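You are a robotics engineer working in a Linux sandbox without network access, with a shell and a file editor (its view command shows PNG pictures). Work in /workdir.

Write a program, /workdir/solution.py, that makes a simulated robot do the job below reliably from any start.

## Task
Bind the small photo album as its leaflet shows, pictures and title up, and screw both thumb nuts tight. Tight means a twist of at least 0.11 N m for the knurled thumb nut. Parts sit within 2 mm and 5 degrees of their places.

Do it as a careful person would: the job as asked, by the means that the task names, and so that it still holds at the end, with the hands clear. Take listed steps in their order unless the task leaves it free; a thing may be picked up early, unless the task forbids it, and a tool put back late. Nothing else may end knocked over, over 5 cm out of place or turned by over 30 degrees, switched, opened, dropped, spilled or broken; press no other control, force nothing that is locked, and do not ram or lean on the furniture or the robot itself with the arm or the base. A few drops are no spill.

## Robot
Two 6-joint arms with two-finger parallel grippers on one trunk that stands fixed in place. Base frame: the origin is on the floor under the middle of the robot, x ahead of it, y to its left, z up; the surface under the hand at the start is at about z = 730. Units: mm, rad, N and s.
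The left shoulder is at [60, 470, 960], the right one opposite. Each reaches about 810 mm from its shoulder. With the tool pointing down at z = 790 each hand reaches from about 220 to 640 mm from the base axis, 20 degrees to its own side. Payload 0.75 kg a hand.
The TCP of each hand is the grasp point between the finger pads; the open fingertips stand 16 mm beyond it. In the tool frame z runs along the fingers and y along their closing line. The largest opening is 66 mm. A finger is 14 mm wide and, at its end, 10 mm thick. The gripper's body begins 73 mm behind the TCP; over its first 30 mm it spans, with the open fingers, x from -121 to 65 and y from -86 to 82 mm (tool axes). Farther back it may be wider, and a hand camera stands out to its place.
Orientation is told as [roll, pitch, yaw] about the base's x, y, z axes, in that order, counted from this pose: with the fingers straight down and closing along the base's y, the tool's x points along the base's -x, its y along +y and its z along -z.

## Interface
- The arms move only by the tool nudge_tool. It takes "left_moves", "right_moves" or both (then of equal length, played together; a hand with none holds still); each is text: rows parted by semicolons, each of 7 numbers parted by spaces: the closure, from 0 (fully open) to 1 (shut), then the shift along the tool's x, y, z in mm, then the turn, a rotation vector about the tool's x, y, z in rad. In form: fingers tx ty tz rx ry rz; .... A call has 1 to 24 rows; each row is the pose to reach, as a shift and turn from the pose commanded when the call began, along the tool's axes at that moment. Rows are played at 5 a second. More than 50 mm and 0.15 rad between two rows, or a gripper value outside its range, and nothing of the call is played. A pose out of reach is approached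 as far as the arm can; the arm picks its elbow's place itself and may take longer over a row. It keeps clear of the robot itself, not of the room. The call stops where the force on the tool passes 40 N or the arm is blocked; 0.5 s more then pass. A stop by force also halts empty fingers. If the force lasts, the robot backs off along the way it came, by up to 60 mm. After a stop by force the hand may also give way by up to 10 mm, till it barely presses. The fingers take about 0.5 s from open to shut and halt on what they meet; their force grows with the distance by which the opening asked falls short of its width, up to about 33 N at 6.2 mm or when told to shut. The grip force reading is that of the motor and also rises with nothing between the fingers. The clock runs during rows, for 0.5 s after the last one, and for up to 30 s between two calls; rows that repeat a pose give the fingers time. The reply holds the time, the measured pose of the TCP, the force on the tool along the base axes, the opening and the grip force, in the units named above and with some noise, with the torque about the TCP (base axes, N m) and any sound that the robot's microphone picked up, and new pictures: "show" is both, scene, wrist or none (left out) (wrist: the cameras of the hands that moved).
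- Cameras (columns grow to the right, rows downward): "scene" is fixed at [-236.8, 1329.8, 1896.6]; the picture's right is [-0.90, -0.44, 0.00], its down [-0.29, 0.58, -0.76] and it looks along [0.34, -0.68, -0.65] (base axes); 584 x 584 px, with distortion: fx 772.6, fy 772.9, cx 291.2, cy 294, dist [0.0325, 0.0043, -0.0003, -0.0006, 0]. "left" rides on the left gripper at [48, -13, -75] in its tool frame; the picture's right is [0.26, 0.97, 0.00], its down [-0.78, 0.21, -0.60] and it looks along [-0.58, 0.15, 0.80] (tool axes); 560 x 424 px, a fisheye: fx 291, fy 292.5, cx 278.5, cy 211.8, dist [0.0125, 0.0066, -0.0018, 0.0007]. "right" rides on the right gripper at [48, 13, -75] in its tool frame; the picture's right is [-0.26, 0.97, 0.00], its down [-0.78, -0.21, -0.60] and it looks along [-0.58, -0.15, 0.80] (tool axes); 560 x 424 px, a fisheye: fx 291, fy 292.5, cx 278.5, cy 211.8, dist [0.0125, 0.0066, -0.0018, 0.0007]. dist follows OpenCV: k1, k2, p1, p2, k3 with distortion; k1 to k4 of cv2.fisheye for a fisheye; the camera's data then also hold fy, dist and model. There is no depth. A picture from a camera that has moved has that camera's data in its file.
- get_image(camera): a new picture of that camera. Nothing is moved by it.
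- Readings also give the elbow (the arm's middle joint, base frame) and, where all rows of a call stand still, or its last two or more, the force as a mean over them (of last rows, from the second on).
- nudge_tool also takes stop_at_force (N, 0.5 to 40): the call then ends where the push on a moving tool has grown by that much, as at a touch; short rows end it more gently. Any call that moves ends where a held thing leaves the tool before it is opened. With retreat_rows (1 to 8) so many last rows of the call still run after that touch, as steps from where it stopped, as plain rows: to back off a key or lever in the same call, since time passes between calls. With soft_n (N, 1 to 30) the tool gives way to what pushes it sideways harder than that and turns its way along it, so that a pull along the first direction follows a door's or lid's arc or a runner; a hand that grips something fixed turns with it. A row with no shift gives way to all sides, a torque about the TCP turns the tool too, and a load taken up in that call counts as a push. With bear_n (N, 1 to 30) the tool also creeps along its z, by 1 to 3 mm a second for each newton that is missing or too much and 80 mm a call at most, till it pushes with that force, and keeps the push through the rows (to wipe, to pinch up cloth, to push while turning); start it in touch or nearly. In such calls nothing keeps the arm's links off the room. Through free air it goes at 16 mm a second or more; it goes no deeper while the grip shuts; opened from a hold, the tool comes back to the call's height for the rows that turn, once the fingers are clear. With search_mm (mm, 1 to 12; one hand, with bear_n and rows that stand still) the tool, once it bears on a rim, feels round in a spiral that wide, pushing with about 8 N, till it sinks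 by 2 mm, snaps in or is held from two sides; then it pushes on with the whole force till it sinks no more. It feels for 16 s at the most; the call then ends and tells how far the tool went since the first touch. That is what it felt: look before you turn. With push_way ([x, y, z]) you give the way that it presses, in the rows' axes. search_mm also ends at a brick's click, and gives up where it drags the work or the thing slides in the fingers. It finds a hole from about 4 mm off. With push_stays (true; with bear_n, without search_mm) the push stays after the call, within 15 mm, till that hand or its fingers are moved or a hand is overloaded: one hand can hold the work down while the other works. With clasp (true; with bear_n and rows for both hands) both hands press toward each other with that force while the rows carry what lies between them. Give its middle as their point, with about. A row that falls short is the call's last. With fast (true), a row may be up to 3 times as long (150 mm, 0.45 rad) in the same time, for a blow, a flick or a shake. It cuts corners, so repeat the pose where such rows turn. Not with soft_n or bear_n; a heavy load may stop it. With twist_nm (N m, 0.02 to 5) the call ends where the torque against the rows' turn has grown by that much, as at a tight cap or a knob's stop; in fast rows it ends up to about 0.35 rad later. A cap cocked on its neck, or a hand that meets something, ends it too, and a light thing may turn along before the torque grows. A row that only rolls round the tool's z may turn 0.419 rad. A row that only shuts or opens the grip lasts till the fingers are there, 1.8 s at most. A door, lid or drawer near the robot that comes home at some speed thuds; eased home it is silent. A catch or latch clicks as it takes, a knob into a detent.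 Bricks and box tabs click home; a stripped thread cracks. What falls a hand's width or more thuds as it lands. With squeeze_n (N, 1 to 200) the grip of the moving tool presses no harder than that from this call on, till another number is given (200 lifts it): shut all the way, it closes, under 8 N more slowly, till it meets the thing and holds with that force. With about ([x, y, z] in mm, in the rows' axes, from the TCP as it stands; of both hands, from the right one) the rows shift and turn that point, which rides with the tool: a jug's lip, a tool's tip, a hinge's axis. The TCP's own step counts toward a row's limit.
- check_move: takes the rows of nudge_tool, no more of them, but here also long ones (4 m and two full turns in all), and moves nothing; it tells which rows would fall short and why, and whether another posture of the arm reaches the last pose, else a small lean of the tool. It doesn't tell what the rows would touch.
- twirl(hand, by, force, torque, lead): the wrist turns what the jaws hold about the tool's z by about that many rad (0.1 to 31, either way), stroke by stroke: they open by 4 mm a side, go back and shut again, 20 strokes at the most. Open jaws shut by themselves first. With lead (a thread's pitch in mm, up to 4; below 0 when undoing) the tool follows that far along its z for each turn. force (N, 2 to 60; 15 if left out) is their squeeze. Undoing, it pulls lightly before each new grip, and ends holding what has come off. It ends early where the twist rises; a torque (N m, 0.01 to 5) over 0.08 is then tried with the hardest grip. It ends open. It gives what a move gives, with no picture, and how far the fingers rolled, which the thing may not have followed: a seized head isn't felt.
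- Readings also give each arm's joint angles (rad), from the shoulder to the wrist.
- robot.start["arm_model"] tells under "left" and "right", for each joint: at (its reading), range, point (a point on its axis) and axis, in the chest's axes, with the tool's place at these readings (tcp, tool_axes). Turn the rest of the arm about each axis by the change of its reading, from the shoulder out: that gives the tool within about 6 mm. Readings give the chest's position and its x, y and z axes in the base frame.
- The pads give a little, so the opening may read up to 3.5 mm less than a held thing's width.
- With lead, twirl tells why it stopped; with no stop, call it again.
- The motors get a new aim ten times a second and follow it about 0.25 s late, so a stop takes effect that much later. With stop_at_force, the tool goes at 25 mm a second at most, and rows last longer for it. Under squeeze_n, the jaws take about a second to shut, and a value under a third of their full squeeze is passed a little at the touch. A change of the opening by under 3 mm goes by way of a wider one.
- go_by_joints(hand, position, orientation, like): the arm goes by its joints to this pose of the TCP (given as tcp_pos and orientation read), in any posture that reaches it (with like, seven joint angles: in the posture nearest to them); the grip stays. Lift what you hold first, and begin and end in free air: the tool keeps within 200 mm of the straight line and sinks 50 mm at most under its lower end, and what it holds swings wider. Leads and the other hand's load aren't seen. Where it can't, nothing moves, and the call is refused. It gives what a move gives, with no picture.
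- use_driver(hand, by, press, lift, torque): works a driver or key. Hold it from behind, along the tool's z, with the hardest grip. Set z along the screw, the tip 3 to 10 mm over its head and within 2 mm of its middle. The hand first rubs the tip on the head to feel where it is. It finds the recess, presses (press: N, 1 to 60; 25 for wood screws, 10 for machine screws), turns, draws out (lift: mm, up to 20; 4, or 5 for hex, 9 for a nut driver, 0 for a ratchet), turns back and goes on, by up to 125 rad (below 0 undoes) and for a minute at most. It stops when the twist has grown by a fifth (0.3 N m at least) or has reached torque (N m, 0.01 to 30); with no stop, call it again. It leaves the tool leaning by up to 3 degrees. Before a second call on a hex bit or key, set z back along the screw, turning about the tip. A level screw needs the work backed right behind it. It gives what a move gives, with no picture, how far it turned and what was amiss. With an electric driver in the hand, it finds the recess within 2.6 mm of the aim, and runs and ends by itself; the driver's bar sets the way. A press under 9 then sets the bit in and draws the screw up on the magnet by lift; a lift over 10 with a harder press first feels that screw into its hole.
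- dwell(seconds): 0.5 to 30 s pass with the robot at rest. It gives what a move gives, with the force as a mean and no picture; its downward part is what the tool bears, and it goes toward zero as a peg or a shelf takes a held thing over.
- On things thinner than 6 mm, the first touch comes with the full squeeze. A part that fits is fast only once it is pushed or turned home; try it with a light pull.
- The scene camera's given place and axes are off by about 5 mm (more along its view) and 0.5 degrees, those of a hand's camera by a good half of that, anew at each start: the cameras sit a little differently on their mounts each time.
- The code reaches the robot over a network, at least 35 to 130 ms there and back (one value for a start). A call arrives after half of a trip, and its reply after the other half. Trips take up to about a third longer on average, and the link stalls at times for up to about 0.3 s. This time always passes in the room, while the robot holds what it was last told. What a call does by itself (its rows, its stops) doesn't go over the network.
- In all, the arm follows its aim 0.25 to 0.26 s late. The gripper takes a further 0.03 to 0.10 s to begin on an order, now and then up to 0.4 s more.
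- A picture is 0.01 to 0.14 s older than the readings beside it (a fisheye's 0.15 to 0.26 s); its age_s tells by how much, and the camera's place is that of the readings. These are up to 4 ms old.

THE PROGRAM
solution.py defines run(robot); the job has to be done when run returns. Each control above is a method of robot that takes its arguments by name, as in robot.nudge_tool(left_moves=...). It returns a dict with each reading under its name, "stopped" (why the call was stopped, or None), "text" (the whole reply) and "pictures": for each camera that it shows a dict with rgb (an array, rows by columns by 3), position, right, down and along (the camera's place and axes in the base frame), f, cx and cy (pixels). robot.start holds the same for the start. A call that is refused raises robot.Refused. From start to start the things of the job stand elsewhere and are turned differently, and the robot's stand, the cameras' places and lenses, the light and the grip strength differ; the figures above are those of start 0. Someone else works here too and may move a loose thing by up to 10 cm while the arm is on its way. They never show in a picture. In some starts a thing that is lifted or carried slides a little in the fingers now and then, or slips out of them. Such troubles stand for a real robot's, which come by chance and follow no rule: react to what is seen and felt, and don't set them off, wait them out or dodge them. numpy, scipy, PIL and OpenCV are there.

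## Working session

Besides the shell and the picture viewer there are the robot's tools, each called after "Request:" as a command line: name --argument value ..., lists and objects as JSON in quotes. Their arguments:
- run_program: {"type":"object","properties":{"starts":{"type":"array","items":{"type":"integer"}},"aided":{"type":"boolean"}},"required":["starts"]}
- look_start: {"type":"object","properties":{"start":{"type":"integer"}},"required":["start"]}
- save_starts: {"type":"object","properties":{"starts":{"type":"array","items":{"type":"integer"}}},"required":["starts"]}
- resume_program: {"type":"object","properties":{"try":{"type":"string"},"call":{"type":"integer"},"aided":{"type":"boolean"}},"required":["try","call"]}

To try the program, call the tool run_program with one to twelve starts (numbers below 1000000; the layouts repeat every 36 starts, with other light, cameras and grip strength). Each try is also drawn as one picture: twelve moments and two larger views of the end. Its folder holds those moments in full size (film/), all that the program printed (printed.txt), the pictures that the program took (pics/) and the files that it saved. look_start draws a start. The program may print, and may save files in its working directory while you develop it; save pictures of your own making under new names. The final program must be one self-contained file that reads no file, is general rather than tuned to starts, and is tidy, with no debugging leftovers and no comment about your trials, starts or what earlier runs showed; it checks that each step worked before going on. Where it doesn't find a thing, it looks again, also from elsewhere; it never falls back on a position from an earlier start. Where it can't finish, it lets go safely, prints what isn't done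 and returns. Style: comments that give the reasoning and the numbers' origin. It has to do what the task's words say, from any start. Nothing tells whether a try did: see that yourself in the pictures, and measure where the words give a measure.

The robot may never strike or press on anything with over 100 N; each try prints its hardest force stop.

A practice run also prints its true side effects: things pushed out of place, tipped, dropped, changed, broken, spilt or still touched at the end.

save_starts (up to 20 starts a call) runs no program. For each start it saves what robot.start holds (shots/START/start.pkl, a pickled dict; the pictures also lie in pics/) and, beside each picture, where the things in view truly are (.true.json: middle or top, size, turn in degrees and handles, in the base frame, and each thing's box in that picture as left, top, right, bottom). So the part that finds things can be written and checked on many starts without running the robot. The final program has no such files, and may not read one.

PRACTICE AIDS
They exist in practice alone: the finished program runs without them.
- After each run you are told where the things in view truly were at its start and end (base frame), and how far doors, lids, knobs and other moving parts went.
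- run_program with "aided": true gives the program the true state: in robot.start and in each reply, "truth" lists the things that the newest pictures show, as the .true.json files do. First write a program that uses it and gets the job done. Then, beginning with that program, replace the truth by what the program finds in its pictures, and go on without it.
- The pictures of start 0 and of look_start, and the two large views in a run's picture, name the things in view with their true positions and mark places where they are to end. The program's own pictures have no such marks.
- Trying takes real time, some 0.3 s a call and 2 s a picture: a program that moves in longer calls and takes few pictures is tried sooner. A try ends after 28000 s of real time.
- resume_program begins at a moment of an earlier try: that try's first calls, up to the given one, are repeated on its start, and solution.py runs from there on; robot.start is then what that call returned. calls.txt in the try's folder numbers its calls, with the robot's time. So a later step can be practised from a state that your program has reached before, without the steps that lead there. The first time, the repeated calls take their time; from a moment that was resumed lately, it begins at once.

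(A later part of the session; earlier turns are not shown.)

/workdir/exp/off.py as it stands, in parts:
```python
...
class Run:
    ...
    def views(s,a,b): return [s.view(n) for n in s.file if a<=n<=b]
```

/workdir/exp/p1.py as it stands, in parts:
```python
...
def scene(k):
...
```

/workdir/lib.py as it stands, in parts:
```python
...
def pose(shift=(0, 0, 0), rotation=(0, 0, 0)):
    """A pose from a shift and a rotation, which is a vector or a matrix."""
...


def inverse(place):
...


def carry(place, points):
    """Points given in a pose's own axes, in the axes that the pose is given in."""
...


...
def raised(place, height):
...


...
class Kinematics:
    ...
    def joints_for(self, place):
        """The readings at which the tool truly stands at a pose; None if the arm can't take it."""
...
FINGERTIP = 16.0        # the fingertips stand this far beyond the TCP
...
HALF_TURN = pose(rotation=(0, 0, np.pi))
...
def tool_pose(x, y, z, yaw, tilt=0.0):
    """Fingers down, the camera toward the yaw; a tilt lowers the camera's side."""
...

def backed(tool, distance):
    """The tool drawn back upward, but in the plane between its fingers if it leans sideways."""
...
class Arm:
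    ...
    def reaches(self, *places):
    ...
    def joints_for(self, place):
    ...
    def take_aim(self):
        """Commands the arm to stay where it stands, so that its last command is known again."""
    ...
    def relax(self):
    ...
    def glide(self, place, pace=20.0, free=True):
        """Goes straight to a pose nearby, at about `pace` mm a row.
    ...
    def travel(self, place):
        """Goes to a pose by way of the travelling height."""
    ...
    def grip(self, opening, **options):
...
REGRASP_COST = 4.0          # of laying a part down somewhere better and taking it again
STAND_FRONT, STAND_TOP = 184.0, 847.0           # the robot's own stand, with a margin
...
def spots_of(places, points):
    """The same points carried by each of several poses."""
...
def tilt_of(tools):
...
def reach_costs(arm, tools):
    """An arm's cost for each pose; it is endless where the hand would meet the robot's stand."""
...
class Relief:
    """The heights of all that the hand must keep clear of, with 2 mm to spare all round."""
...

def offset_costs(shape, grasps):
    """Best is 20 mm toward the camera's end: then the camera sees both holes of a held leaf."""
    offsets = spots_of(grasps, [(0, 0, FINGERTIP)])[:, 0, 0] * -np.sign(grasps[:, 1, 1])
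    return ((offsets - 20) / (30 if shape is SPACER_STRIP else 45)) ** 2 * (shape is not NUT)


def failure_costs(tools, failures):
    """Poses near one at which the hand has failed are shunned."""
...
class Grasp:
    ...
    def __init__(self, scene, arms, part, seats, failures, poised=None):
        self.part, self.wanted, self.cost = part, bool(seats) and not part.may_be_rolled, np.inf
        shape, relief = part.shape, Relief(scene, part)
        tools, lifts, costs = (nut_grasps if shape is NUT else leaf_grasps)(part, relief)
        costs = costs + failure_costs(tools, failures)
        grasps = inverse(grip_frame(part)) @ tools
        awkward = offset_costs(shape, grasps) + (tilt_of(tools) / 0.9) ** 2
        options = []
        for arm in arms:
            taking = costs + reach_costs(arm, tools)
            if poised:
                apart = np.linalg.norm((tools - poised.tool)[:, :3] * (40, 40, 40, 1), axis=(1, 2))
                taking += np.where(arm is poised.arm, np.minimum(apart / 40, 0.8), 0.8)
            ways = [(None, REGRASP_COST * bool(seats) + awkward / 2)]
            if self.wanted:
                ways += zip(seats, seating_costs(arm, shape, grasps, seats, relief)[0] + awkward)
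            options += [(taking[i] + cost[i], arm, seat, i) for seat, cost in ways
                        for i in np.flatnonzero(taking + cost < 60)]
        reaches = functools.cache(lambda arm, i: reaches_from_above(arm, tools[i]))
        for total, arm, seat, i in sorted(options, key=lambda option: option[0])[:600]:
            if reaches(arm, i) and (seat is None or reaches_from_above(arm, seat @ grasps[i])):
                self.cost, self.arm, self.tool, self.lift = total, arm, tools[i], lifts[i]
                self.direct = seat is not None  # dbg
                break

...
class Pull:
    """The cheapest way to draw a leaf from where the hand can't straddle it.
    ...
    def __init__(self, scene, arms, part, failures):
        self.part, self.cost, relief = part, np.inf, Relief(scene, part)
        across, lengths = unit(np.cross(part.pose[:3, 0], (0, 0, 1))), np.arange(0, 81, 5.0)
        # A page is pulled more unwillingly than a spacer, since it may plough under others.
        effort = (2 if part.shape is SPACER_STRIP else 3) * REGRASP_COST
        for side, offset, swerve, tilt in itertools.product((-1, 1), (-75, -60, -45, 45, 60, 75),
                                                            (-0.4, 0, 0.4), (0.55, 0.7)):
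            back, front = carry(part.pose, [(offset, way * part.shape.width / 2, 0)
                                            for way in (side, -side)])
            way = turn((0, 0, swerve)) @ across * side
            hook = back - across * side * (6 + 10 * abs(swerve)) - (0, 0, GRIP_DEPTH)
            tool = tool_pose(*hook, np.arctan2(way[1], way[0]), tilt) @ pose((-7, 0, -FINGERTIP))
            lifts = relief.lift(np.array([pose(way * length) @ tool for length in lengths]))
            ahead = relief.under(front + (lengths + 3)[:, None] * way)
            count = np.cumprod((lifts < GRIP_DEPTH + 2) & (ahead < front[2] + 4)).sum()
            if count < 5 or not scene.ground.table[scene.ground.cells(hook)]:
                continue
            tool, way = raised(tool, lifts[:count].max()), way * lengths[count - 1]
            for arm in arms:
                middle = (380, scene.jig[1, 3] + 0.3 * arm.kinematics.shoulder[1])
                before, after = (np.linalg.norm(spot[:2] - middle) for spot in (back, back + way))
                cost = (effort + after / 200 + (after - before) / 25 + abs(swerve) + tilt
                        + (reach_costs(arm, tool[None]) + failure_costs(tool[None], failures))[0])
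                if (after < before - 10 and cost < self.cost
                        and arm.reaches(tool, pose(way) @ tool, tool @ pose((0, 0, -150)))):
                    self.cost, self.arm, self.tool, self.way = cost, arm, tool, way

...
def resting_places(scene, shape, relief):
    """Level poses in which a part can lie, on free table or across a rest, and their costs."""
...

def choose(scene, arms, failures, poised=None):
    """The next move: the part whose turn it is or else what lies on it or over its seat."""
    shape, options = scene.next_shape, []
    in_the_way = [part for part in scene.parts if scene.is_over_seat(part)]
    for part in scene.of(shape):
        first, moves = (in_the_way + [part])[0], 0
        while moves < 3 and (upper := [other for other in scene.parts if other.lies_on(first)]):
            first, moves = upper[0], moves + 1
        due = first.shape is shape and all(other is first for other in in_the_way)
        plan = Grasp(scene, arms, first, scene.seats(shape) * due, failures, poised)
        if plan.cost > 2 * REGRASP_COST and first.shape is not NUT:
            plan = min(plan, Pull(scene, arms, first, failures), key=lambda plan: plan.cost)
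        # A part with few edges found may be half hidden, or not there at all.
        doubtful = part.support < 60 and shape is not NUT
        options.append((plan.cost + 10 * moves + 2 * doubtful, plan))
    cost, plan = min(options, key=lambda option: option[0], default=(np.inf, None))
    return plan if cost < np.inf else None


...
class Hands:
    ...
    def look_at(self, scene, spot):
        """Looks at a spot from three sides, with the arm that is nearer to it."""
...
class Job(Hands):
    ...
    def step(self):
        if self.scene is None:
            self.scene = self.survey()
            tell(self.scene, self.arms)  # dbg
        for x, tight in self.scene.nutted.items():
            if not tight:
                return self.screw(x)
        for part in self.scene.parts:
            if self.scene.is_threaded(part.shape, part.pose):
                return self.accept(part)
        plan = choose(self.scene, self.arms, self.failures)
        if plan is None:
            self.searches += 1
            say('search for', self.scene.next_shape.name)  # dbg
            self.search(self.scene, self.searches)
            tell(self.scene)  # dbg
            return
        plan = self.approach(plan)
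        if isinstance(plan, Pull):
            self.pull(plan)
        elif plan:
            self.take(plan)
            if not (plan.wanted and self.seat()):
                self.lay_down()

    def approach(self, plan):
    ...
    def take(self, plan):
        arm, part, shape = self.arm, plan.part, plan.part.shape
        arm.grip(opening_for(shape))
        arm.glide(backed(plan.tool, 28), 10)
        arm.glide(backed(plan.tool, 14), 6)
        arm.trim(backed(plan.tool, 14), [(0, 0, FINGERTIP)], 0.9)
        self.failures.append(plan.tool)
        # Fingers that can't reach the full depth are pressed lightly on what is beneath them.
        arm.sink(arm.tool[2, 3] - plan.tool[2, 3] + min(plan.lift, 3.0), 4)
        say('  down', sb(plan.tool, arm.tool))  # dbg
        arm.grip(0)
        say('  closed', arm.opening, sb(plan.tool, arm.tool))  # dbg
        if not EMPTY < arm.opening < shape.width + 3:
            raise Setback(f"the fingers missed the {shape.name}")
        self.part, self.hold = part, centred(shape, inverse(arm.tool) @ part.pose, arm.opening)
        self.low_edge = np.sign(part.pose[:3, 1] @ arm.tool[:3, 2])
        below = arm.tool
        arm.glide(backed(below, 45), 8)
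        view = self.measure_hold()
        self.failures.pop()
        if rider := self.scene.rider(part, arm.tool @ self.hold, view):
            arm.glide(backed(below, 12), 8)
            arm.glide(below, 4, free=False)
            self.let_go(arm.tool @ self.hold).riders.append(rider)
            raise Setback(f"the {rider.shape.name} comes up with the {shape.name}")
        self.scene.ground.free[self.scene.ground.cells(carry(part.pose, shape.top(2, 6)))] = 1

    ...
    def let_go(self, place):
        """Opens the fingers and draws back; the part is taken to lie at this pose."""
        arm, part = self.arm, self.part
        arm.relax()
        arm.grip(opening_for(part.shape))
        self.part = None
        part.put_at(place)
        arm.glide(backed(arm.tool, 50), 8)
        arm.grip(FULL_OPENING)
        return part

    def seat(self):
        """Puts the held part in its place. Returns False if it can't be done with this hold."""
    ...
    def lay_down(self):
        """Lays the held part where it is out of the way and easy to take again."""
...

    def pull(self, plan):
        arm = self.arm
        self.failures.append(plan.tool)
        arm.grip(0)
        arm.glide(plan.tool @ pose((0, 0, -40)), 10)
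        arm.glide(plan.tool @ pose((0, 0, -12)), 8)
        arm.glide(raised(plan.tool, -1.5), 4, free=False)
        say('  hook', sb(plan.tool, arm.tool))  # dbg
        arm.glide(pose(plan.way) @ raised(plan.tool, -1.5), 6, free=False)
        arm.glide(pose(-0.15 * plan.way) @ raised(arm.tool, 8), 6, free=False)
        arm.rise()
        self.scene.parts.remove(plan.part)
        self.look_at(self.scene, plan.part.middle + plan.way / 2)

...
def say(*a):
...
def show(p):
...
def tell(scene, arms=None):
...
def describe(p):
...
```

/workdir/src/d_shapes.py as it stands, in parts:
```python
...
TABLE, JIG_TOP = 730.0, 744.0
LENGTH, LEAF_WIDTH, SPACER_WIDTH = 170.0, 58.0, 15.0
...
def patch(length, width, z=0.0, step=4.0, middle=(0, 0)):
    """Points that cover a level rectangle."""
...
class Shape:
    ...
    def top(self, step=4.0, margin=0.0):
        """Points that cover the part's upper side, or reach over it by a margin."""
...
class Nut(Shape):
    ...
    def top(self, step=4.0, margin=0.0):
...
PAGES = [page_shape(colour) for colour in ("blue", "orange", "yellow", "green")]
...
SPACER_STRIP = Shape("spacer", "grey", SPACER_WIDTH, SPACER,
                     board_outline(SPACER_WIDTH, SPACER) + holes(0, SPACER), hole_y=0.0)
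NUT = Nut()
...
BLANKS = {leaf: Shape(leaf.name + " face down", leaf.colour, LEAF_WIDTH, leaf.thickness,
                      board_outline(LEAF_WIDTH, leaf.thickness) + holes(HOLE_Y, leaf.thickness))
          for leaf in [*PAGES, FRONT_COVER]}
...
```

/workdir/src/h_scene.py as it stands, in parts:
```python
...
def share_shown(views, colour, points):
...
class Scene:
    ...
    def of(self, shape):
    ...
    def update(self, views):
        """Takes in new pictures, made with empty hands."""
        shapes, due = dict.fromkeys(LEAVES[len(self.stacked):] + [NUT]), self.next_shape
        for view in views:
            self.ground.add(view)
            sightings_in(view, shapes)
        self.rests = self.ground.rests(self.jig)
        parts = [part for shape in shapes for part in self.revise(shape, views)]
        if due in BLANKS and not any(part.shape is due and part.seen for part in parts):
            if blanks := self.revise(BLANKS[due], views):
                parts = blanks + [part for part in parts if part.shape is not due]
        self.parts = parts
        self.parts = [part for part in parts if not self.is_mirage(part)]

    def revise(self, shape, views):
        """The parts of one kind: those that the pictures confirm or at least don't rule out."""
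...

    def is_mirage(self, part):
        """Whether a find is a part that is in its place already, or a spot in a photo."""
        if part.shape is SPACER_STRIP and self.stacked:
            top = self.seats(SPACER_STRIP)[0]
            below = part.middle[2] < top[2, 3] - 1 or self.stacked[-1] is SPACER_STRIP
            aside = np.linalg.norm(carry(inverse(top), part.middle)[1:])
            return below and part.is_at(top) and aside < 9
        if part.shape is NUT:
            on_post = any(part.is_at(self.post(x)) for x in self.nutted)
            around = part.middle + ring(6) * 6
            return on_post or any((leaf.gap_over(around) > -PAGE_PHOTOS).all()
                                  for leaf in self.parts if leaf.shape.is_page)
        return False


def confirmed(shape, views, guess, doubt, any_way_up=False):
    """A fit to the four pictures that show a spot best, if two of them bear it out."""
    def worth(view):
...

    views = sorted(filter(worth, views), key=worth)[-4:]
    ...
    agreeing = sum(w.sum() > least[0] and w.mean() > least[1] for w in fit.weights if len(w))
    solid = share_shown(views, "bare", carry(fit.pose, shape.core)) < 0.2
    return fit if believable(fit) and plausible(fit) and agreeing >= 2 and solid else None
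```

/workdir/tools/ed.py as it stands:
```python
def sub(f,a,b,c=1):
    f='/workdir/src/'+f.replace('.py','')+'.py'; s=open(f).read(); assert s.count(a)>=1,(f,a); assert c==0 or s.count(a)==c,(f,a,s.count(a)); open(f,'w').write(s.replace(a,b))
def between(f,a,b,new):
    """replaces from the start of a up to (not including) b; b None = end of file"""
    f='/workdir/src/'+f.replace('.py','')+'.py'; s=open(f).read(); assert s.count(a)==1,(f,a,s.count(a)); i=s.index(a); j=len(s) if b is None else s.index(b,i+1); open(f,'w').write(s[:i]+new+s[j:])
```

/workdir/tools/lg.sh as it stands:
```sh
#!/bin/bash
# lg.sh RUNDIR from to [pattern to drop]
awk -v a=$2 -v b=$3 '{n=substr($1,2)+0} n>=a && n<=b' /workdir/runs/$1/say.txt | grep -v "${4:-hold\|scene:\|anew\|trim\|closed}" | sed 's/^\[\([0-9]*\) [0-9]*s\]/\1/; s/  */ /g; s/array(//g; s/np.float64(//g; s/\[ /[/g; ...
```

```bash
cd /workdir; cat src/y_dbg.py; cat build.py; cat exp/off.py
```

```text
import pickle, time, sys, os, types, io
LOG = []
LIVE = [None]


def say(*a):
    if LIVE[0] is None or LIVE[0].__dict__.get('offline'):
        print(*a)
    else:
        with open('say.txt', 'a') as f:
            print('[%d %.0fs]' % (LIVE[0].n, time.process_time()), *a, file=f)


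CAP = 1250


def spy(arm, stroke):
    if 'truth' in arm.robot.start and stroke > 4:
        r = arm.play([arm.aim] * 2, show='wrist')
        say('      spy', [(t['centre'], t['yaw']) for t in r['truth'] if 'nut' in t['name'] and t['centre'][2] > 770])


def record(arm, what, data):
    if what == 'play':
        arm.last = data
    elif what == 'look':
        data.number = LIVE[0].n
    elif what == 'follow':
        LOG.append(dict(n=LIVE[0].n, h=arm.side, aim=arm.aim, q=arm.joints, **data))


class Tap:
    """Logs the replies (without pictures' pixels) so that a try can be replayed offline."""
    def __init__(self, robot, n=0):
        self.robot, self.n, self.start, self.Refused = robot, n, robot.start, robot.Refused
        LIVE[0] = self
        np.set_printoptions(precision=2, suppress=True, linewidth=200)
        self.keep('start', {}, robot.start)

    def keep(self, name, args, reply):
        slim = dict(reply, pictures={k: {a: b for a, b in p.items() if a != 'rgb'} for k, p in (reply.get('pictures') or {}).items()})
        with open('calls.pkl', 'ab') as f:
            pickle.dump((self.n, name, args, slim), f)

    def __getattr__(self, name):
        def call(**args):
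            reply = getattr(self.robot, name)(**args)
            self.n += 1
            self.keep(name, args, reply)
            sounds = [l for l in reply['text'].split('\n') if 'sound' in l or 'heard' in l]
            if reply.get('stopped') or sounds:
                say('   !', name, str(reply.get('stopped'))[:150], sounds)
            return reply
        return call


def named():
    return {k: v for k, v in [(s.name, s) for s in globals().values() if isinstance(s, Shape)] + [(s.name, s) for s in PAGES]
            + [(k, v) for k, v in globals().items() if isinstance(v, type) and v.__module__ == Shape.__module__]}


def freeze(obj, path):
    names = {id(v): k for k, v in named().items()}

    class P(pickle.Pickler):
        def persistent_id(self, o):
            if o is LIVE[0]:
                return 'robot'
            if isinstance(o, np.ndarray) and o.shape[:2] == (424, 560):
                return 'picture'
            return names.get(id(o))
    with open(path, 'wb') as f:
        P(f).dump(obj)


def thaw(path):
    names = dict(named(), robot=LIVE[0], picture=None)

    class U(pickle.Unpickler):
        def persistent_load(self, k):
            return names[k]
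    with open(path, 'rb') as f:
        return U(f).load()


def show(p):
    return np.r_[p[:3, 3], np.degrees(np.arctan2(p[2, 1], p[2, 2])), np.degrees(-np.arcsin(p[2, 0])), np.degrees(yaw_of(p))].round(1)


def sb(a, b):
    s = step_between(a, b)
    return np.r_[s[:3], np.degrees(s[3:])].round(1)


def tell(scene, arms=None):
    if arms and not LIVE[0].__dict__.get('offline'):
        pickle.dump(([(a.kinematics.errors, a.cast) for a in arms], scene.jig), open('cal.pkl', 'wb'))
    say('  scene:', '; '.join('%s %s n%d' % (p.shape.name[:3], show(p.pose).round().astype(int).tolist(), p.support) for p in scene.parts),
        '| rests', [show(r)[[0, 1, 5]].round().astype(int).tolist() for r, _ in scene.rests])


def describe(p):
    if p is None:
        return 'None'
    g = inverse(p.part.pose) @ p.tool
    return '%s %s %s cost %.1f at %s n%d off %.0f tilt %.0f ask %.0f %s' % (
        type(p).__name__, p.part.shape.name, p.arm.side, p.cost, show(p.part.pose), p.part.support, carry(g, (0, 0, 16))[0] * -np.sign(g[1, 1]),
        np.degrees(tilt_of(p.tool)), np.degrees(g[2, 1]), 'lift %.1f %s' % (p.lift, 'direct' * p.direct) if isinstance(p, Grasp) else p.way)


"""build.py [final] [extra.py]: concatenate src/*.py into solution.py; 'final' strips lines ending '# dbg' and dbg files."""
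import glob,sys
final='final' in sys.argv
parts=[open(f).read().strip('\n') for f in sorted(glob.glob('/workdir/src/*.py')) if not(final and 'dbg' in f)]
parts+=[open(f).read() for f in sys.argv[1:] if f.endswith('.py')]
s='\n\n\n'.join(parts)+'\n'
if final: s=''.join(l for l in s.splitlines(True) if not l.rstrip().endswith('# dbg'))
open('/workdir/'+('lib.py' if 'lib' in sys.argv else 'solution.py'),'w').write(s)
"""Offline views of a recorded run: R=Run('022_start6'); R.view(call); R.scene (after survey); R.arms"""
import sys,pickle,os,glob; sys.path.insert(0,'/workdir')
import lib
from lib import *
np.set_printoptions(precision=1,suppress=True,linewidth=200)
def load(d):
    out=[]
    with open(d+'/calls.pkl','rb') as f:
        while True:
            try: out.append(pickle.load(f))
            except EOFError: break
    return out
class Run:
    def __init__(s,name,fresh=False):
        s.d=d='/workdir/runs/'+name; s.C=load(d); s.start=s.C[0][3]; s.n=0; s.offline=True; s.Refused=RuntimeError
        files=sorted(glob.glob(d+'/pics/*.png'),key=lambda f:int(os.path.basename(f).split('_')[0])); files=[f for f in files if int(os.path.basename(f).split('_')[0])>0]
        s.file=dict(zip([c[0] for c in s.C[1:] if c[3]['pictures']],files))
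        lib.LIVE[0]=s
        if os.path.exists(d+'/cal.pkl') and not fresh:
            s.arms=[Arm(s,h) for h in('left','right')]
            cal,jig=pickle.load(open(d+'/cal.pkl','rb'))
            for a,(e,c) in zip(s.arms,cal): a.kinematics.errors,a.cast=e,c
            s.scene=Scene(jig)
        else:
            s.hands=Hands(s); s.arms=s.hands.arms; s.scene=s.hands.survey()
            pickle.dump(([(a.kinematics.errors,a.cast) for a in s.arms],s.scene.jig),open(d+'/cal.pkl','wb'))
    def reply(s,n):
        r=s.C[n][3]
        return dict(r,pictures={k:dict(p,rgb=cv2.imread(s.file[n])[...,::-1].copy()) for k,p in r['pictures'].items()})
    def nudge_tool(s,**a):
        if a.get('show'):
            s.n=min(n for n in s.file if n>s.last); s.last=s.n
        else: s.n=min(s.n+1,min(n for n in s.file if n>s.last)-1)
        return s.reply(s.n) if a.get('show') else s.C[s.n][3]
    last=0
    go_by_joints=nudge_tool
    def arm_at(s,n):
        a=s.C[n][2]; arm=s.arms[(a.get('hand') or ('left' if 'left_moves' in a else 'right'))=='right']; arm.read(s.C[n][3]); return arm
    def view(s,n):
        arm=s.arm_at(n); v=View(arm.kinematics,s.reply(n)['pictures'][arm.side],arm.joints,arm.opening); v.balance(arm.cast); v.number=n; return v
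    def views(s,a,b): return [s.view(n) for n in s.file if a<=n<=b]
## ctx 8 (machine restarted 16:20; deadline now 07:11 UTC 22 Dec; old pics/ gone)
Wrote: screw (2 torque stops, 0.125), Pull stations along axis, shortfall -> Stopped, rider check, work/leave. src_023 = copy of sources before that.
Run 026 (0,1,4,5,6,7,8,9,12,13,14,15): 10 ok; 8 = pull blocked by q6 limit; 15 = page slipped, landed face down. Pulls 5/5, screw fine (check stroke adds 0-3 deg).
```

```bash
cd /workdir; PYTHONPATH=tools python - <<'EOF'
from ed import *
sub('h_scene','''    solid = share_shown(views, "bare", carry(fit.pose, shape.core)) < 0.2
''','''    solid = share_shown(views, "bare", carry(fit.pose, shape.core)) < 0.2
    if shape.is_blank:      # photos or a title would take up two fifths of one half
        halves = [carry(fit.pose, patch(150, 24, shape.thickness, middle=(0, y))) for y in (-9, 9)]
        solid = all(share_shown(views, shape.colour, half) > 0.8 for half in halves)
''')
sub('h_scene','''        parts = [part for shape in shapes for part in self.revise(shape, views)]
        if due in BLANKS and not any(part.shape is due and part.seen for part in parts):
            if blanks := self.revise(BLANKS[due], views):
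                parts = blanks + [part for part in parts if part.shape is not due]
        self.parts = parts
        self.parts = [part for part in parts if not self.is_mirage(part)]
''','''        parts = [part for shape in shapes for part in self.revise(shape, views)]
        if due in BLANKS and not any(part.shape is due and part.seen for part in parts):
            if blanks := self.revise(BLANKS[due], views):
                parts = blanks + [part for part in parts if part.shape is not due]
        self.parts = [part for part in parts if not self.is_mirage(part, parts)]
''')
sub('h_scene','def is_mirage(self, part):','def is_mirage(self, part, parts):')
sub('h_scene','for leaf in self.parts if leaf.shape.is_page)','for leaf in parts if leaf.shape.is_page)')

sub('i_planning','''def offset_costs(shape, grasps):
    """Best is 20 mm toward the camera's end: then the camera sees both holes of a held leaf."""
    offsets = spots_of(grasps, [(0, 0, FINGERTIP)])[:, 0, 0] * -np.sign(grasps[:, 1, 1])
    return ((offsets - 20) / (30 if shape is SPACER_STRIP else 45)) ** 2 * (shape is not NUT)
''','''def offset_of(grasps):
    """How far from a leaf's middle the fingertips are, toward the camera's end."""
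    return spots_of(grasps, [(0, 0, FINGERTIP)])[..., 0, 0] * -np.sign(grasps[..., 1, 1])


def offset_costs(shape, grasps):
    """Best is an offset of 20 mm: then the camera sees both holes of a held leaf."""
    leeway = {SPACER_STRIP: 30, NUT: np.inf}.get(shape, 45)
    return ((offset_of(grasps) - 20) / leeway) ** 2
''')
sub('i_planning','''        awkward = offset_costs(shape, grasps) + (tilt_of(tools) / 0.9) ** 2
''','''        awkward = offset_costs(shape, grasps) + (tilt_of(tools) / 0.9) ** 2
        if shape.is_blank:      # it is to tip over, so it is taken by its end and from beyond it
            awkward = np.minimum(((offset_of(grasps) - 65) / 15) ** 2
                                 + ((tilt_of(tools) - 0.8) / 0.2) ** 2, 2 * REGRASP_COST + awkward)
''')
sub('i_planning','''        for side, offset, swerve, tilt in itertools.product((-1, 1), (-75, -60, -45, 45, 60, 75),
                                                            (-0.4, 0, 0.4), (0.55, 0.7)):
''','''        # A roll about the fingers gets the last joint away from the end of its range.
        for roll, side, offset, swerve, tilt in itertools.product(
                (0, -0.3, 0.3), (-1, 1), (-75, -60, -45, 45, 60, 75), (-0.4, 0, 0.4), (0.55, 0.7)):
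''')
sub('i_planning','''            tool = tool_pose(*hook, np.arctan2(way[1], way[0]), tilt) @ pose((-7, 0, -FINGERTIP))
''','''            tool = (tool_pose(*hook, np.arctan2(way[1], way[0]), tilt) @ pose(rotation=(0, 0, roll))
                    @ pose((-7, 0, -FINGERTIP)))
''')
sub('i_planning','''                cost = (effort + after / 200 + (after - before) / 25 + abs(swerve) + tilt
                        + (reach_costs(arm, tool[None]) + failure_costs(tool[None], failures))[0])
''','''                cost = (effort + after / 200 + (after - before) / 25
                        + abs(swerve) + tilt + 2 * abs(roll)
                        + (reach_costs(arm, tool[None]) + failure_costs(tool[None], failures))[0])
''')
sub('i_planning','''def choose(scene, arms, failures, poised=None):''','''def plan_turning(scene, arm, part, grasp):
    """Where a held leaf can stand on its far end, 20 degrees past upright, and tip over.

    It falls between the open fingers and, if it is held by its end and from beyond it, past the
    hand. Returns the tool's pose and the spot where the leaf will lie, or None.
    """
    if offset_of(grasp) < 40 or tilt_of(grasp) < 0.45:
        return None
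    places, costs = resting_places(scene, part.shape, Relief(scene, part))
    costs[places[:, 2, 3] > TABLE] = np.inf
    end = (LENGTH / 2, 0, 0)
    tools = (places @ pose(end, (0, -np.radians(110), 0)) @ pose(end)
             @ (HALF_TURN if grasp[1, 1] > 0 else np.eye(4)) @ grasp)
    costs += reach_costs(arm, tools)
    return next(((tools[i], places[i, :3, 3]) for i in np.argsort(costs)[:1000]
                 if costs[i] < np.inf and arm.reaches(tools[i], raised(tools[i], 120))), None)


def choose(scene, arms, failures, poised=None):''')
sub('i_planning','''    for part in scene.of(shape):
        first''','''    for part in scene.of(shape) or scene.of(BLANKS.get(shape)):
        first''')

sub('k_job','''            if not (plan.wanted and self.seat()):
                self.lay_down()
''','''            if not (plan.wanted and self.seat() or plan.part.shape.is_blank and self.turn_over()):
                self.lay_down()
''')
sub('k_job','''        arm.grip(0)
        say('  closed',''','''        arm.relax()
        try:
            arm.grip(0)
        except Stopped:     # the fingers have scraped along what is beneath them
            arm.take_aim()
            arm.grip(0)
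        say('  closed',''')
sub('k_job','''        below = arm.tool
        arm.glide(backed(below, 45), 8)
''','''        # A part that reaches under the edge of the robot's stand is drawn out as it rises.
        below, under = arm.tool, STAND_FRONT + 5 - carry(part.pose, shape.top(20))[:, 0].min()
        if under > 0:
            arm.glide(backed(below, 20), 8)
        arm.glide(pose((max(under, 0), 0, 0)) @ backed(below, 45), 8)
''')
sub('k_job','''    def pull(self, plan):''','''    def turn_over(self):
        """Tips the held leaf onto its other side. Returns False if this hold doesn't allow it."""
        plan = plan_turning(self.scene, self.arm, self.part, inverse(self.hold))
        say('  turn over', plan and (show(plan[0]), plan[1], self.arm.joints_for(plan[0])))  # dbg
        if plan is None:
            return False
        tool, spot = plan
        self.arm.travel(raised(tool, 120))
        self.arm.glide(raised(tool, 15))
        self.arm.glide(raised(tool, -2), 5, free=False)
        self.scene.parts.remove(self.let_go(pose(spot)))
        self.look_at(self.scene, spot)
        tell(self.scene)  # dbg
        return True

    def pull(self, plan):''')
EOF
python build.py lib; ls exp | tr '\n' ' '; cat exp/t9.py; cat exp/p1.py
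```

```text
ba.py base.py cal10.pkl cal12.pkl cal19.pkl cal2.pkl cal23.pkl cal24.pkl cal25.pkl cal27.pkl cal28.pkl cal35.pkl cal5.pkl cal7.pkl cam.py col.pkl ds.py fing.pkl fing.py fing0.pkl fing1.pkl fing2.py fing3.py fr.py fr2.py fr3.py hard.py kfit.py kfit2.py kin.py l1.py lay.py o1 o2 off.py p1.py p2.py rp.py t1.py t10.py t11.py t12.py t13.py t14.py t15.py t16.py t17.py t18.py t19.py t2.py t20.py t21.py t22.py t3.py t4.py t5.py t6.py t7.py t8.py t9.py tq.py x1.py x2.py x3.py x4.py x5.py x6.py x7.py x8.py from off import *
np.set_printoptions(precision=2)
def look(run,a,b):
    R=Run(run); V=R.views(a,b); sc=R.scene
    for v in V: sc.ground.add(v)
    for leaf,bl in BLANKS.items():
        for p in sc.revise(bl,V):
            area=patch(150,24,bl.thickness,3,(0,-9))
            area2=patch(150,24,bl.thickness,3,(0,9))
            print(run,bl.name,show(p.pose),'n%d'%p.support,'own %.2f %.2f'%(share_shown(p.views,bl.colour,carry(p.pose,area)),share_shown(p.views,bl.colour,carry(p.pose,area2))))
look('026_start15',77,81)
look('026_start15',82,122)
look('026_start15',123,165)
for k in (0,1,4,5,6,7,12,13): look('026_start%d'%k,1,45)
"""planner dry run on the true layouts (parts' poses from centre/yaw; tilt direction guessed from foot/top)"""
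from t6 import *
from lay import truth
class FA:
    def __init__(s,st,h): s.kinematics=Kinematics(st,h);s.side=h
    reaches=Arm.reaches
def scene(k):
    T=truth(k);j=[t for t in T if 'back c' in t['name']][0];sc=Scene(flat_pose(*j['centre'],np.radians(j['yaw'])));jx,jy=j['centre'][:2]
    sc.ground.table[:]=(sc.ground.SPOTS[...,0]>jx-160)&(sc.ground.SPOTS[...,1]>jy-260)
    sc.rests=[(flat_pose(*t['centre'][:2],730,np.radians(t['yaw'])),t['size'][0]) for t in T if 'rest' in t['name']]
    P=sc.ground.SPOTS;sc.ground.free[:]=(P[...,0]>jx-150)&(P[...,0]<jx+340)&(P[...,1]>jy-255)&(P[...,1]<jy+380)
    todo=[]
    for t in T:
        sh=name2shape(t['name'])
        if sh and sh is not BACK_COVER: todo.append((t['centre'][2]-(20 if sh is SPACER_STRIP else 0),sh,t))
    for _,sh,t in sorted(todo,key=lambda a:a[0]):
        rl=Relief(sc,None);tl=np.radians(min(t['tilt'],180-t['tilt']));best=None
        for az in np.radians(np.arange(0,360,5)):
            p=flat_pose(*t['centre'],np.radians(t['yaw']))@pose(rotation=tl*np.array([np.cos(az),np.sin(az),0]))@pose((0,0,-sh.height/2))
            u=carry(p,patch(sh.length,sh.width,0,5));e=abs(u[:,2].min()-t['foot_top_z'][0])+np.maximum(0,rl.heights[rl.cells(u)]-u[:,2]).mean()*3
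            if best is None or e<best[0]: best=(e,p)
        sc.parts.append(Part(sh,best[1]))
    return sc
def dry(k):
    st=pickle.load(open(f'/workdir/shots/{k}/start.pkl','rb'));A=[FA(st,h) for h in('left','right')];sc=scene(k);out=[]
    for sh in LEAVES+[NUT,NUT]:
        if not sc.of(sh): out.append('-');sc.stacked+=[sh]*(sh is not NUT);continue
        for n in range(6):
            G=[(Grasp(sc,A,p,sc.seats(sh),[]),[q for q in sc.parts if q.lies_on(p)]) for p in sc.of(sh)]
            g,b=min(G,key=lambda x:x[0].cost+6*len(x[1]))
            if b: g=Grasp(sc,A,b[0],[],[])
            if g.part.shape is not NUT and g.cost>8:
                u=Pull(sc,A,g.part,[])
                if u.cost<g.cost:
                    p=g.part;e=np.sign((u.tool[:3,3]-p.middle)@p.pose[:3,0]);far=carry(p.pose,(-e*40,0,0));near=carry(p.pose,(e*65,0,0))+u.way*.85;d=unit(near-far)
                    out.append('(PULL%s%.0f %.0f)'%(u.arm.side[0],u.cost,np.linalg.norm(u.way)));p.pose=flat_pose(*(near-65*d)[:2],p.pose[2,3],np.arctan2(d[1],d[0]));continue
            if g.cost==np.inf: out.append(sh.name[:2]+'!NOGRASP%s'%g.part.middle.round());break
            p=g.part;gr=inverse(grip_frame(p))@g.tool
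            tag='%s%s%.0f/%d'%(p.shape.name[:2],g.arm.side[0].upper(),g.cost,np.degrees(tilt_of(gr)).round())
            if g.cost>8: tag+=str(p.middle.round())
            if g.direct: out.append(tag);break
            if p.shape is NUT: gr=tool_pose(0,0,NUT_HEAD,0,np.clip(tilt_of(gr),TILTS[0],TILTS[-1]))@pose((0,0,NUT_DEPTH-FINGERTIP))
            pl=plan_parking(sc,A,g.arm,p,gr)
            if pl is None: out.append('(%s NOPARK)'%tag);break
            out.append('(%s%s^%d)'%('B:' if b else '',tag,pl[2,3]-730));p.pose=flat_pose(*pl[:2,3],746 if pl[2,3]>745 and max([0]+[Relief(sc,p).under(carry(pl,patch(100,2))).max()])>745 else 730,yaw_of(pl))
        sc.parts.remove(g.part)
        if sh is NUT: sc.nutted[HOLE_X]=True
        else: sc.stacked.append(sh)
    print(k,' '.join(out),flush=True)
if __name__=='__main__':
    for k in sys.argv[1:]: dry(int(k))
```

```bash
cd /workdir/exp; cat > t23.py <<'EOF'
from off import *
import time
np.set_printoptions(precision=2)
R=Run('026_start15'); sc=R.scene
sc.update(R.views(1,45)); tell(sc)
sc.parts=[p for p in sc.parts if p.shape is not PAGES[0]]
t=time.time(); sc.update(R.views(77,81)); print(time.time()-t); tell(sc)
print([p.shape.name for p in sc.parts])
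t=time.time(); plan=choose(sc,R.arms,[]); print(describe(plan),time.time()-t)
g=inverse(plan.part.pose)@plan.tool
t=time.time(); r=plan_turning(sc,plan.arm,plan.part,g); print(time.time()-t)
if r: print(show(r[0]),r[1],plan.arm.joints_for(r[0]),plan.arm.kinematics.limits.T, show(r[0]@inverse(g)))
for arm in R.arms:
  for off,tilt in ((45,.5),(65,.8),(75,.6)):
    for F in (np.eye(4),HALF_TURN):
        g=F@tool_pose(off,0,-2,0,tilt)@pose((0,0,-16)); t=time.time(); r=plan_turning(sc,arm,plan.part,g)
        print(arm.side,off,tilt,r and (show(r[0]),r[1],arm.joints_for(r[0])),'%.1f'%(time.time()-t))
R=Run('026_start8'); sc=R.scene
sc.update(R.views(1,45)); tell(sc)
for p in sc.of(SPACER_STRIP):
    t=time.time(); u=Pull(sc,R.arms,p,[]); print(show(p.pose),u.cost<1e9 and describe(u),time.time()-t)
EOF
OMP_NUM_THREADS=1 python t23.py
```

```text
  scene: blu [307, 343, 749, -1, 0, 74] n531; spa [386, 376, 748, 14, 0, 107] n294; spa [266, 362, 747, -2, -2, 116] n131; ora [574, -121, 745, -1, 0, 7] n492; yel [492, 341, 743, -1, 5, 28] n335; gre [564, -32, 744, 0, 0, 7] n459; fro [553, 57, 747, 0, 0, 7] n498; thu [284, 11, 730, 0, -6, 0] n98; thu [280, 201, 730, -1, 2, 0] n95 | rests [[554, 58, 96], [343, 350, 9]]
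3.5374951362609863
  scene: blu [500, 190, 750, 0, 0, -144] n259; spa [321, 347, 746, -2, 0, 99] n175; spa [386, 376, 748, 16, 1, 107] n158; ora [574, -121, 745, -1, 0, 7] n492; yel [492, 341, 742, 1, 5, 28] n363; gre [564, -32, 744, 11, 0, 6] n459; fro [552, 56, 747, 4, 0, 6] n498; thu [280, 201, 729, 0, 1, 0] n64; thu [284, 11, 730, 0, -6, 0] n98 | rests [[554, 58, 96], [342, 353, 9]]
['blue page face down', 'spacer', 'spacer', 'orange page', 'yellow page', 'green page', 'front cover', 'thumb nut', 'thumb nut']
Grasp blue page face down left cost 0.2 at [ 500.   189.6  749.6   -0.3    0.2 -144. ] n259 off 75 tilt 45 ask -0 lift 0.0  0.08784294128417969
0.49897313117980957
[ 353.  -127.5  886.3 -180.   -65.   -15. ] [ 340. -124.  730.] [ 1.37  0.98  0.96 -1.27  1.   -1.44] [[-3.05 -1.82  0.03 -3.05 -1.83 -3.05]
 [ 3.05  1.22  3.11  3.05  2.2   3.05]] [ 394.  -138.5  809.9  180.   -70.   165. ]
left 45 0.5 (array([ 569.7,  470.9,  855.2, -180. ,  -81.4,   15. ]), array([544., 464., 730.]), array([ 0.16,  0.62,  2.19, -2.68,  1.1 , -0.18])) 0.5
left 45 0.5 (array([ 569.7,  470.9,  855.2, -180. ,  -81.4,   15. ]), array([544., 464., 730.]), array([ 0.16,  0.62,  2.19, -2.68,  1.1 , -0.18])) 0.5
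left 65 0.8 (array([ 360.5, -129.5,  878.6, -180. ,  -64.2,  -15. ]), array([ 340., -124.,  730.]), array([ 1.35,  1.01,  0.92, -1.25,  0.99, -1.46])) 0.5
left 65 0.8 (array([ 360.5, -129.5,  878.6, -180. ,  -64.2,  -15. ]), array([ 340., -124.,  730.]), array([ 1.35,  1.01,  0.92, -1.25,  0.99, -1.46])) 0.4
left 75 0.6 (array([ 368.1, -140.3,  885. , -180. ,  -75.6,  -15. ]), array([ 352., -136.,  730.]), array([ 1.37,  1.09,  0.86, -1.49,  1.04, -1.31])) 0.4
left 75 0.6 (array([ 368.1, -140.3,  885. , -180. ,  -75.6,  -15. ]), array([ 352., -136.,  730.]), array([ 1.37,  1.09,  0.86, -1.49,  1.04, -1.31])) 0.4
right 45 0.5 (array([ 378.6, -148. ,  855.2, -180. ,  -81.4,   -0. ]), array([ 352., -148.,  730.]), array([ 1.21,  0.66,  2.08, -1.84,  1.35, -0.42])) 0.5
right 45 0.5 (array([ 378.6, -148. ,  855.2, -180. ,  -81.4,   -0. ]), array([ 352., -148.,  730.]), array([ 1.21,  0.66,  2.08, -1.84,  1.35, -0.42])) 0.4
right 65 0.8 (array([ 373.2, -148. ,  878.6, -180. ,  -64.2,   -0. ]), array([ 352., -148.,  730.]), array([ 1.17,  0.42,  2.1 , -1.6 ,  1.04, -0.74])) 0.5
right 65 0.8 (array([ 373.2, -148. ,  878.6, -180. ,  -64.2,   -0. ]), array([ 352., -148.,  730.]), array([ 1.17,  0.42,  2.1 , -1.6 ,  1.04, -0.74])) 0.4
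right 75 0.6 (array([ 368.7, -148. ,  885. , -180. ,  -75.6,   -0. ]), array([ 352., -148.,  730.]), array([ 1.22,  0.5 ,  2.12, -1.74,  1.24, -0.56])) 0.4
right 75 0.6 (array([ 368.7, -148. ,  885. , -180. ,  -75.6,   -0. ]), array([ 352., -148.,  730.]), array([ 1.22,  0.5 ,  2.12, -1.74,  1.24, -0.56])) 0.4
  scene: blu [438, 128, 746, -1, 0, 179] n554; spa [473, 194, 745, 1, 0, 176] n337; spa [358, 287, 746, -3, 0, 85] n259; spa [268, 226, 743, -12, -8, 88] n226; spa [199, 322, 728, -2, 0, 77] n189; ora [485, -172, 742, 20, 0, 2] n181; yel [452, 313, 739, 0, -6, -174] n470; gre [483, -98, 738, -20, 0, -178] n221; fro [480, 5, 746, 0, 0, 2] n551; thu [344, -139, 729, -2, -1, 0] n110; thu [231, -129, 729, 3, -3, 0] n75 | rests [[483, 5, 93], [293, 291, 176]]
[473.4 194.5 744.8   1.1   0.1 175.8] Pull spacer left cost 7.8 at [473.4 194.5 744.8   1.1   0.1 175.8] n337 off -75 tilt 32 ask 0 [ -1.82 -24.93  -0.  ] 0.5867297649383545
[357.8 286.9 745.6  -2.8  -0.2  85.2] Pull spacer left cost 8.4 at [357.8 286.9 745.6  -2.8  -0.2  85.2] n259 off -75 tilt 32 ask 0 [44.84 -3.76  0.  ] 0.43929600715637207
[267.6 226.3 742.9 -11.5  -7.7  87.7] Pull spacer left cost 5.7 at [267.6 226.3 742.9 -11.5  -7.7  87.7] n226 off -60 tilt 32 ask 8 [79.94 -3.22  0.  ] 0.47102880477905273
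[199.1 321.5 727.9  -2.    0.   77.4] False 0.34593653678894043
```

```bash
cd /workdir; PYTHONPATH=tools python - <<'EOF'
from ed import *
sub('i_planning','''    costs += reach_costs(arm, tools)
    return next(((tools[i], places[i, :3, 3]) for i in np.argsort(costs)[:1000]
                 if costs[i] < np.inf and arm.reaches(tools[i], raised(tools[i], 120))), None)
''','''    costs = 3 * costs + reach_costs(arm, tools)     # room counts most, since the leaf may skid
    for i in np.argsort(costs)[:min(1000, np.isfinite(costs).sum())]:
        # With the forearm rolled by over 2 rad, the hand would swing wide on its way there.
        if arm.reaches(tools[i], raised(tools[i], 120)) and abs(arm.joints_for(tools[i])[3]) < 2:
            return tools[i], places[i, :3, 3]
    return None
''')
EOF
python build.py lib; cd exp; cat > t24.py <<'EOF'
from off import *
import time
np.set_printoptions(precision=2)
R=Run('026_start8'); sc=R.scene
sc.update(R.views(1,45)); tell(sc)
p=sc.of(SPACER_STRIP)[-1]; sc.parts=[p]
t=time.time(); u=Pull(sc,R.arms,p,[]); print(show(p.pose),u.cost<1e9 and describe(u),time.time()-t)
print(show(u.tool),u.arm.joints_for(u.tool))
EOF
OMP_NUM_THREADS=1 python t24.py; cd ..; W=250 tools/lg.sh 026_start8 400 2000 'trim\|hold' | tail -30
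```

```text
  scene: blu [438, 128, 746, -1, 0, 179] n554; spa [473, 194, 745, 1, 0, 176] n337; spa [358, 287, 746, -3, 0, 85] n259; spa [268, 226, 743, -12, -8, 88] n226; spa [199, 322, 728, -2, 0, 77] n189; ora [485, -172, 742, 20, 0, 2] n181; yel [452, 313, 739, 0, -6, -174] n470; gre [483, -98, 738, -20, 0, -178] n221; fro [480, 5, 746, 0, 0, 2] n551; thu [344, -139, 729, -2, -1, 0] n110; thu [231, -129, 729, 3, -3, 0] n75 | rests [[483, 5, 93], [293, 291, 176]]
[199.1 321.5 727.9  -2.    0.   77.4] False 0.28688549995422363
427 scene: spa [200, 322, 729, -8, 0, 78] n220; fro [498, 5, 746, 0, 1, -3] n476; thu [344, -140, 729, 3, -2, 0] n88; thu [232, -128, 729, 3, -4, 0] n108 | rests [[500, 4, 87], [288, 292, 174]]
427 search for spacer
470 scene: spa [199, 322, 729, -6, 0, 78] n229; fro [497, 6, 746, -2, 1, -2] n474; thu [344, -138, 730, 3, -1, 0] n118; thu [232, -129, 729, 2, -3, 0] n109 | rests [[500, 6, 87], [287, 291, 174]]
470 search for spacer
512 scene: spa [199, 322, 729, -4, 0, 78] n221; fro [498, 5, 746, 0, 1, -4] n494; thu [344, -140, 728, 5, -1, 0] n80; thu [232, -128, 728, 2, -3, 0] n115 | rests [[498, 5, 87], [287, 292, 174]]
512 search for spacer
555 scene: spa [199, 322, 728, -4, 0, 78] n234; fro [498, 6, 746, -2, 0, -3] n444; thu [231, -129, 729, 1, -2, 0] n101; thu [344, -138, 729, 5, -1, 0] n85 | rests [[501, 6, 87], [287, 292, 174]]Traceback (most recent call last):
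  File "/workdir/exp/t24.py", line 8, in <module>
    print(show(u.tool),u.arm.joints_for(u.tool))
               ^^^^^^
AttributeError: 'Pull' object has no attribute 'tool'
```

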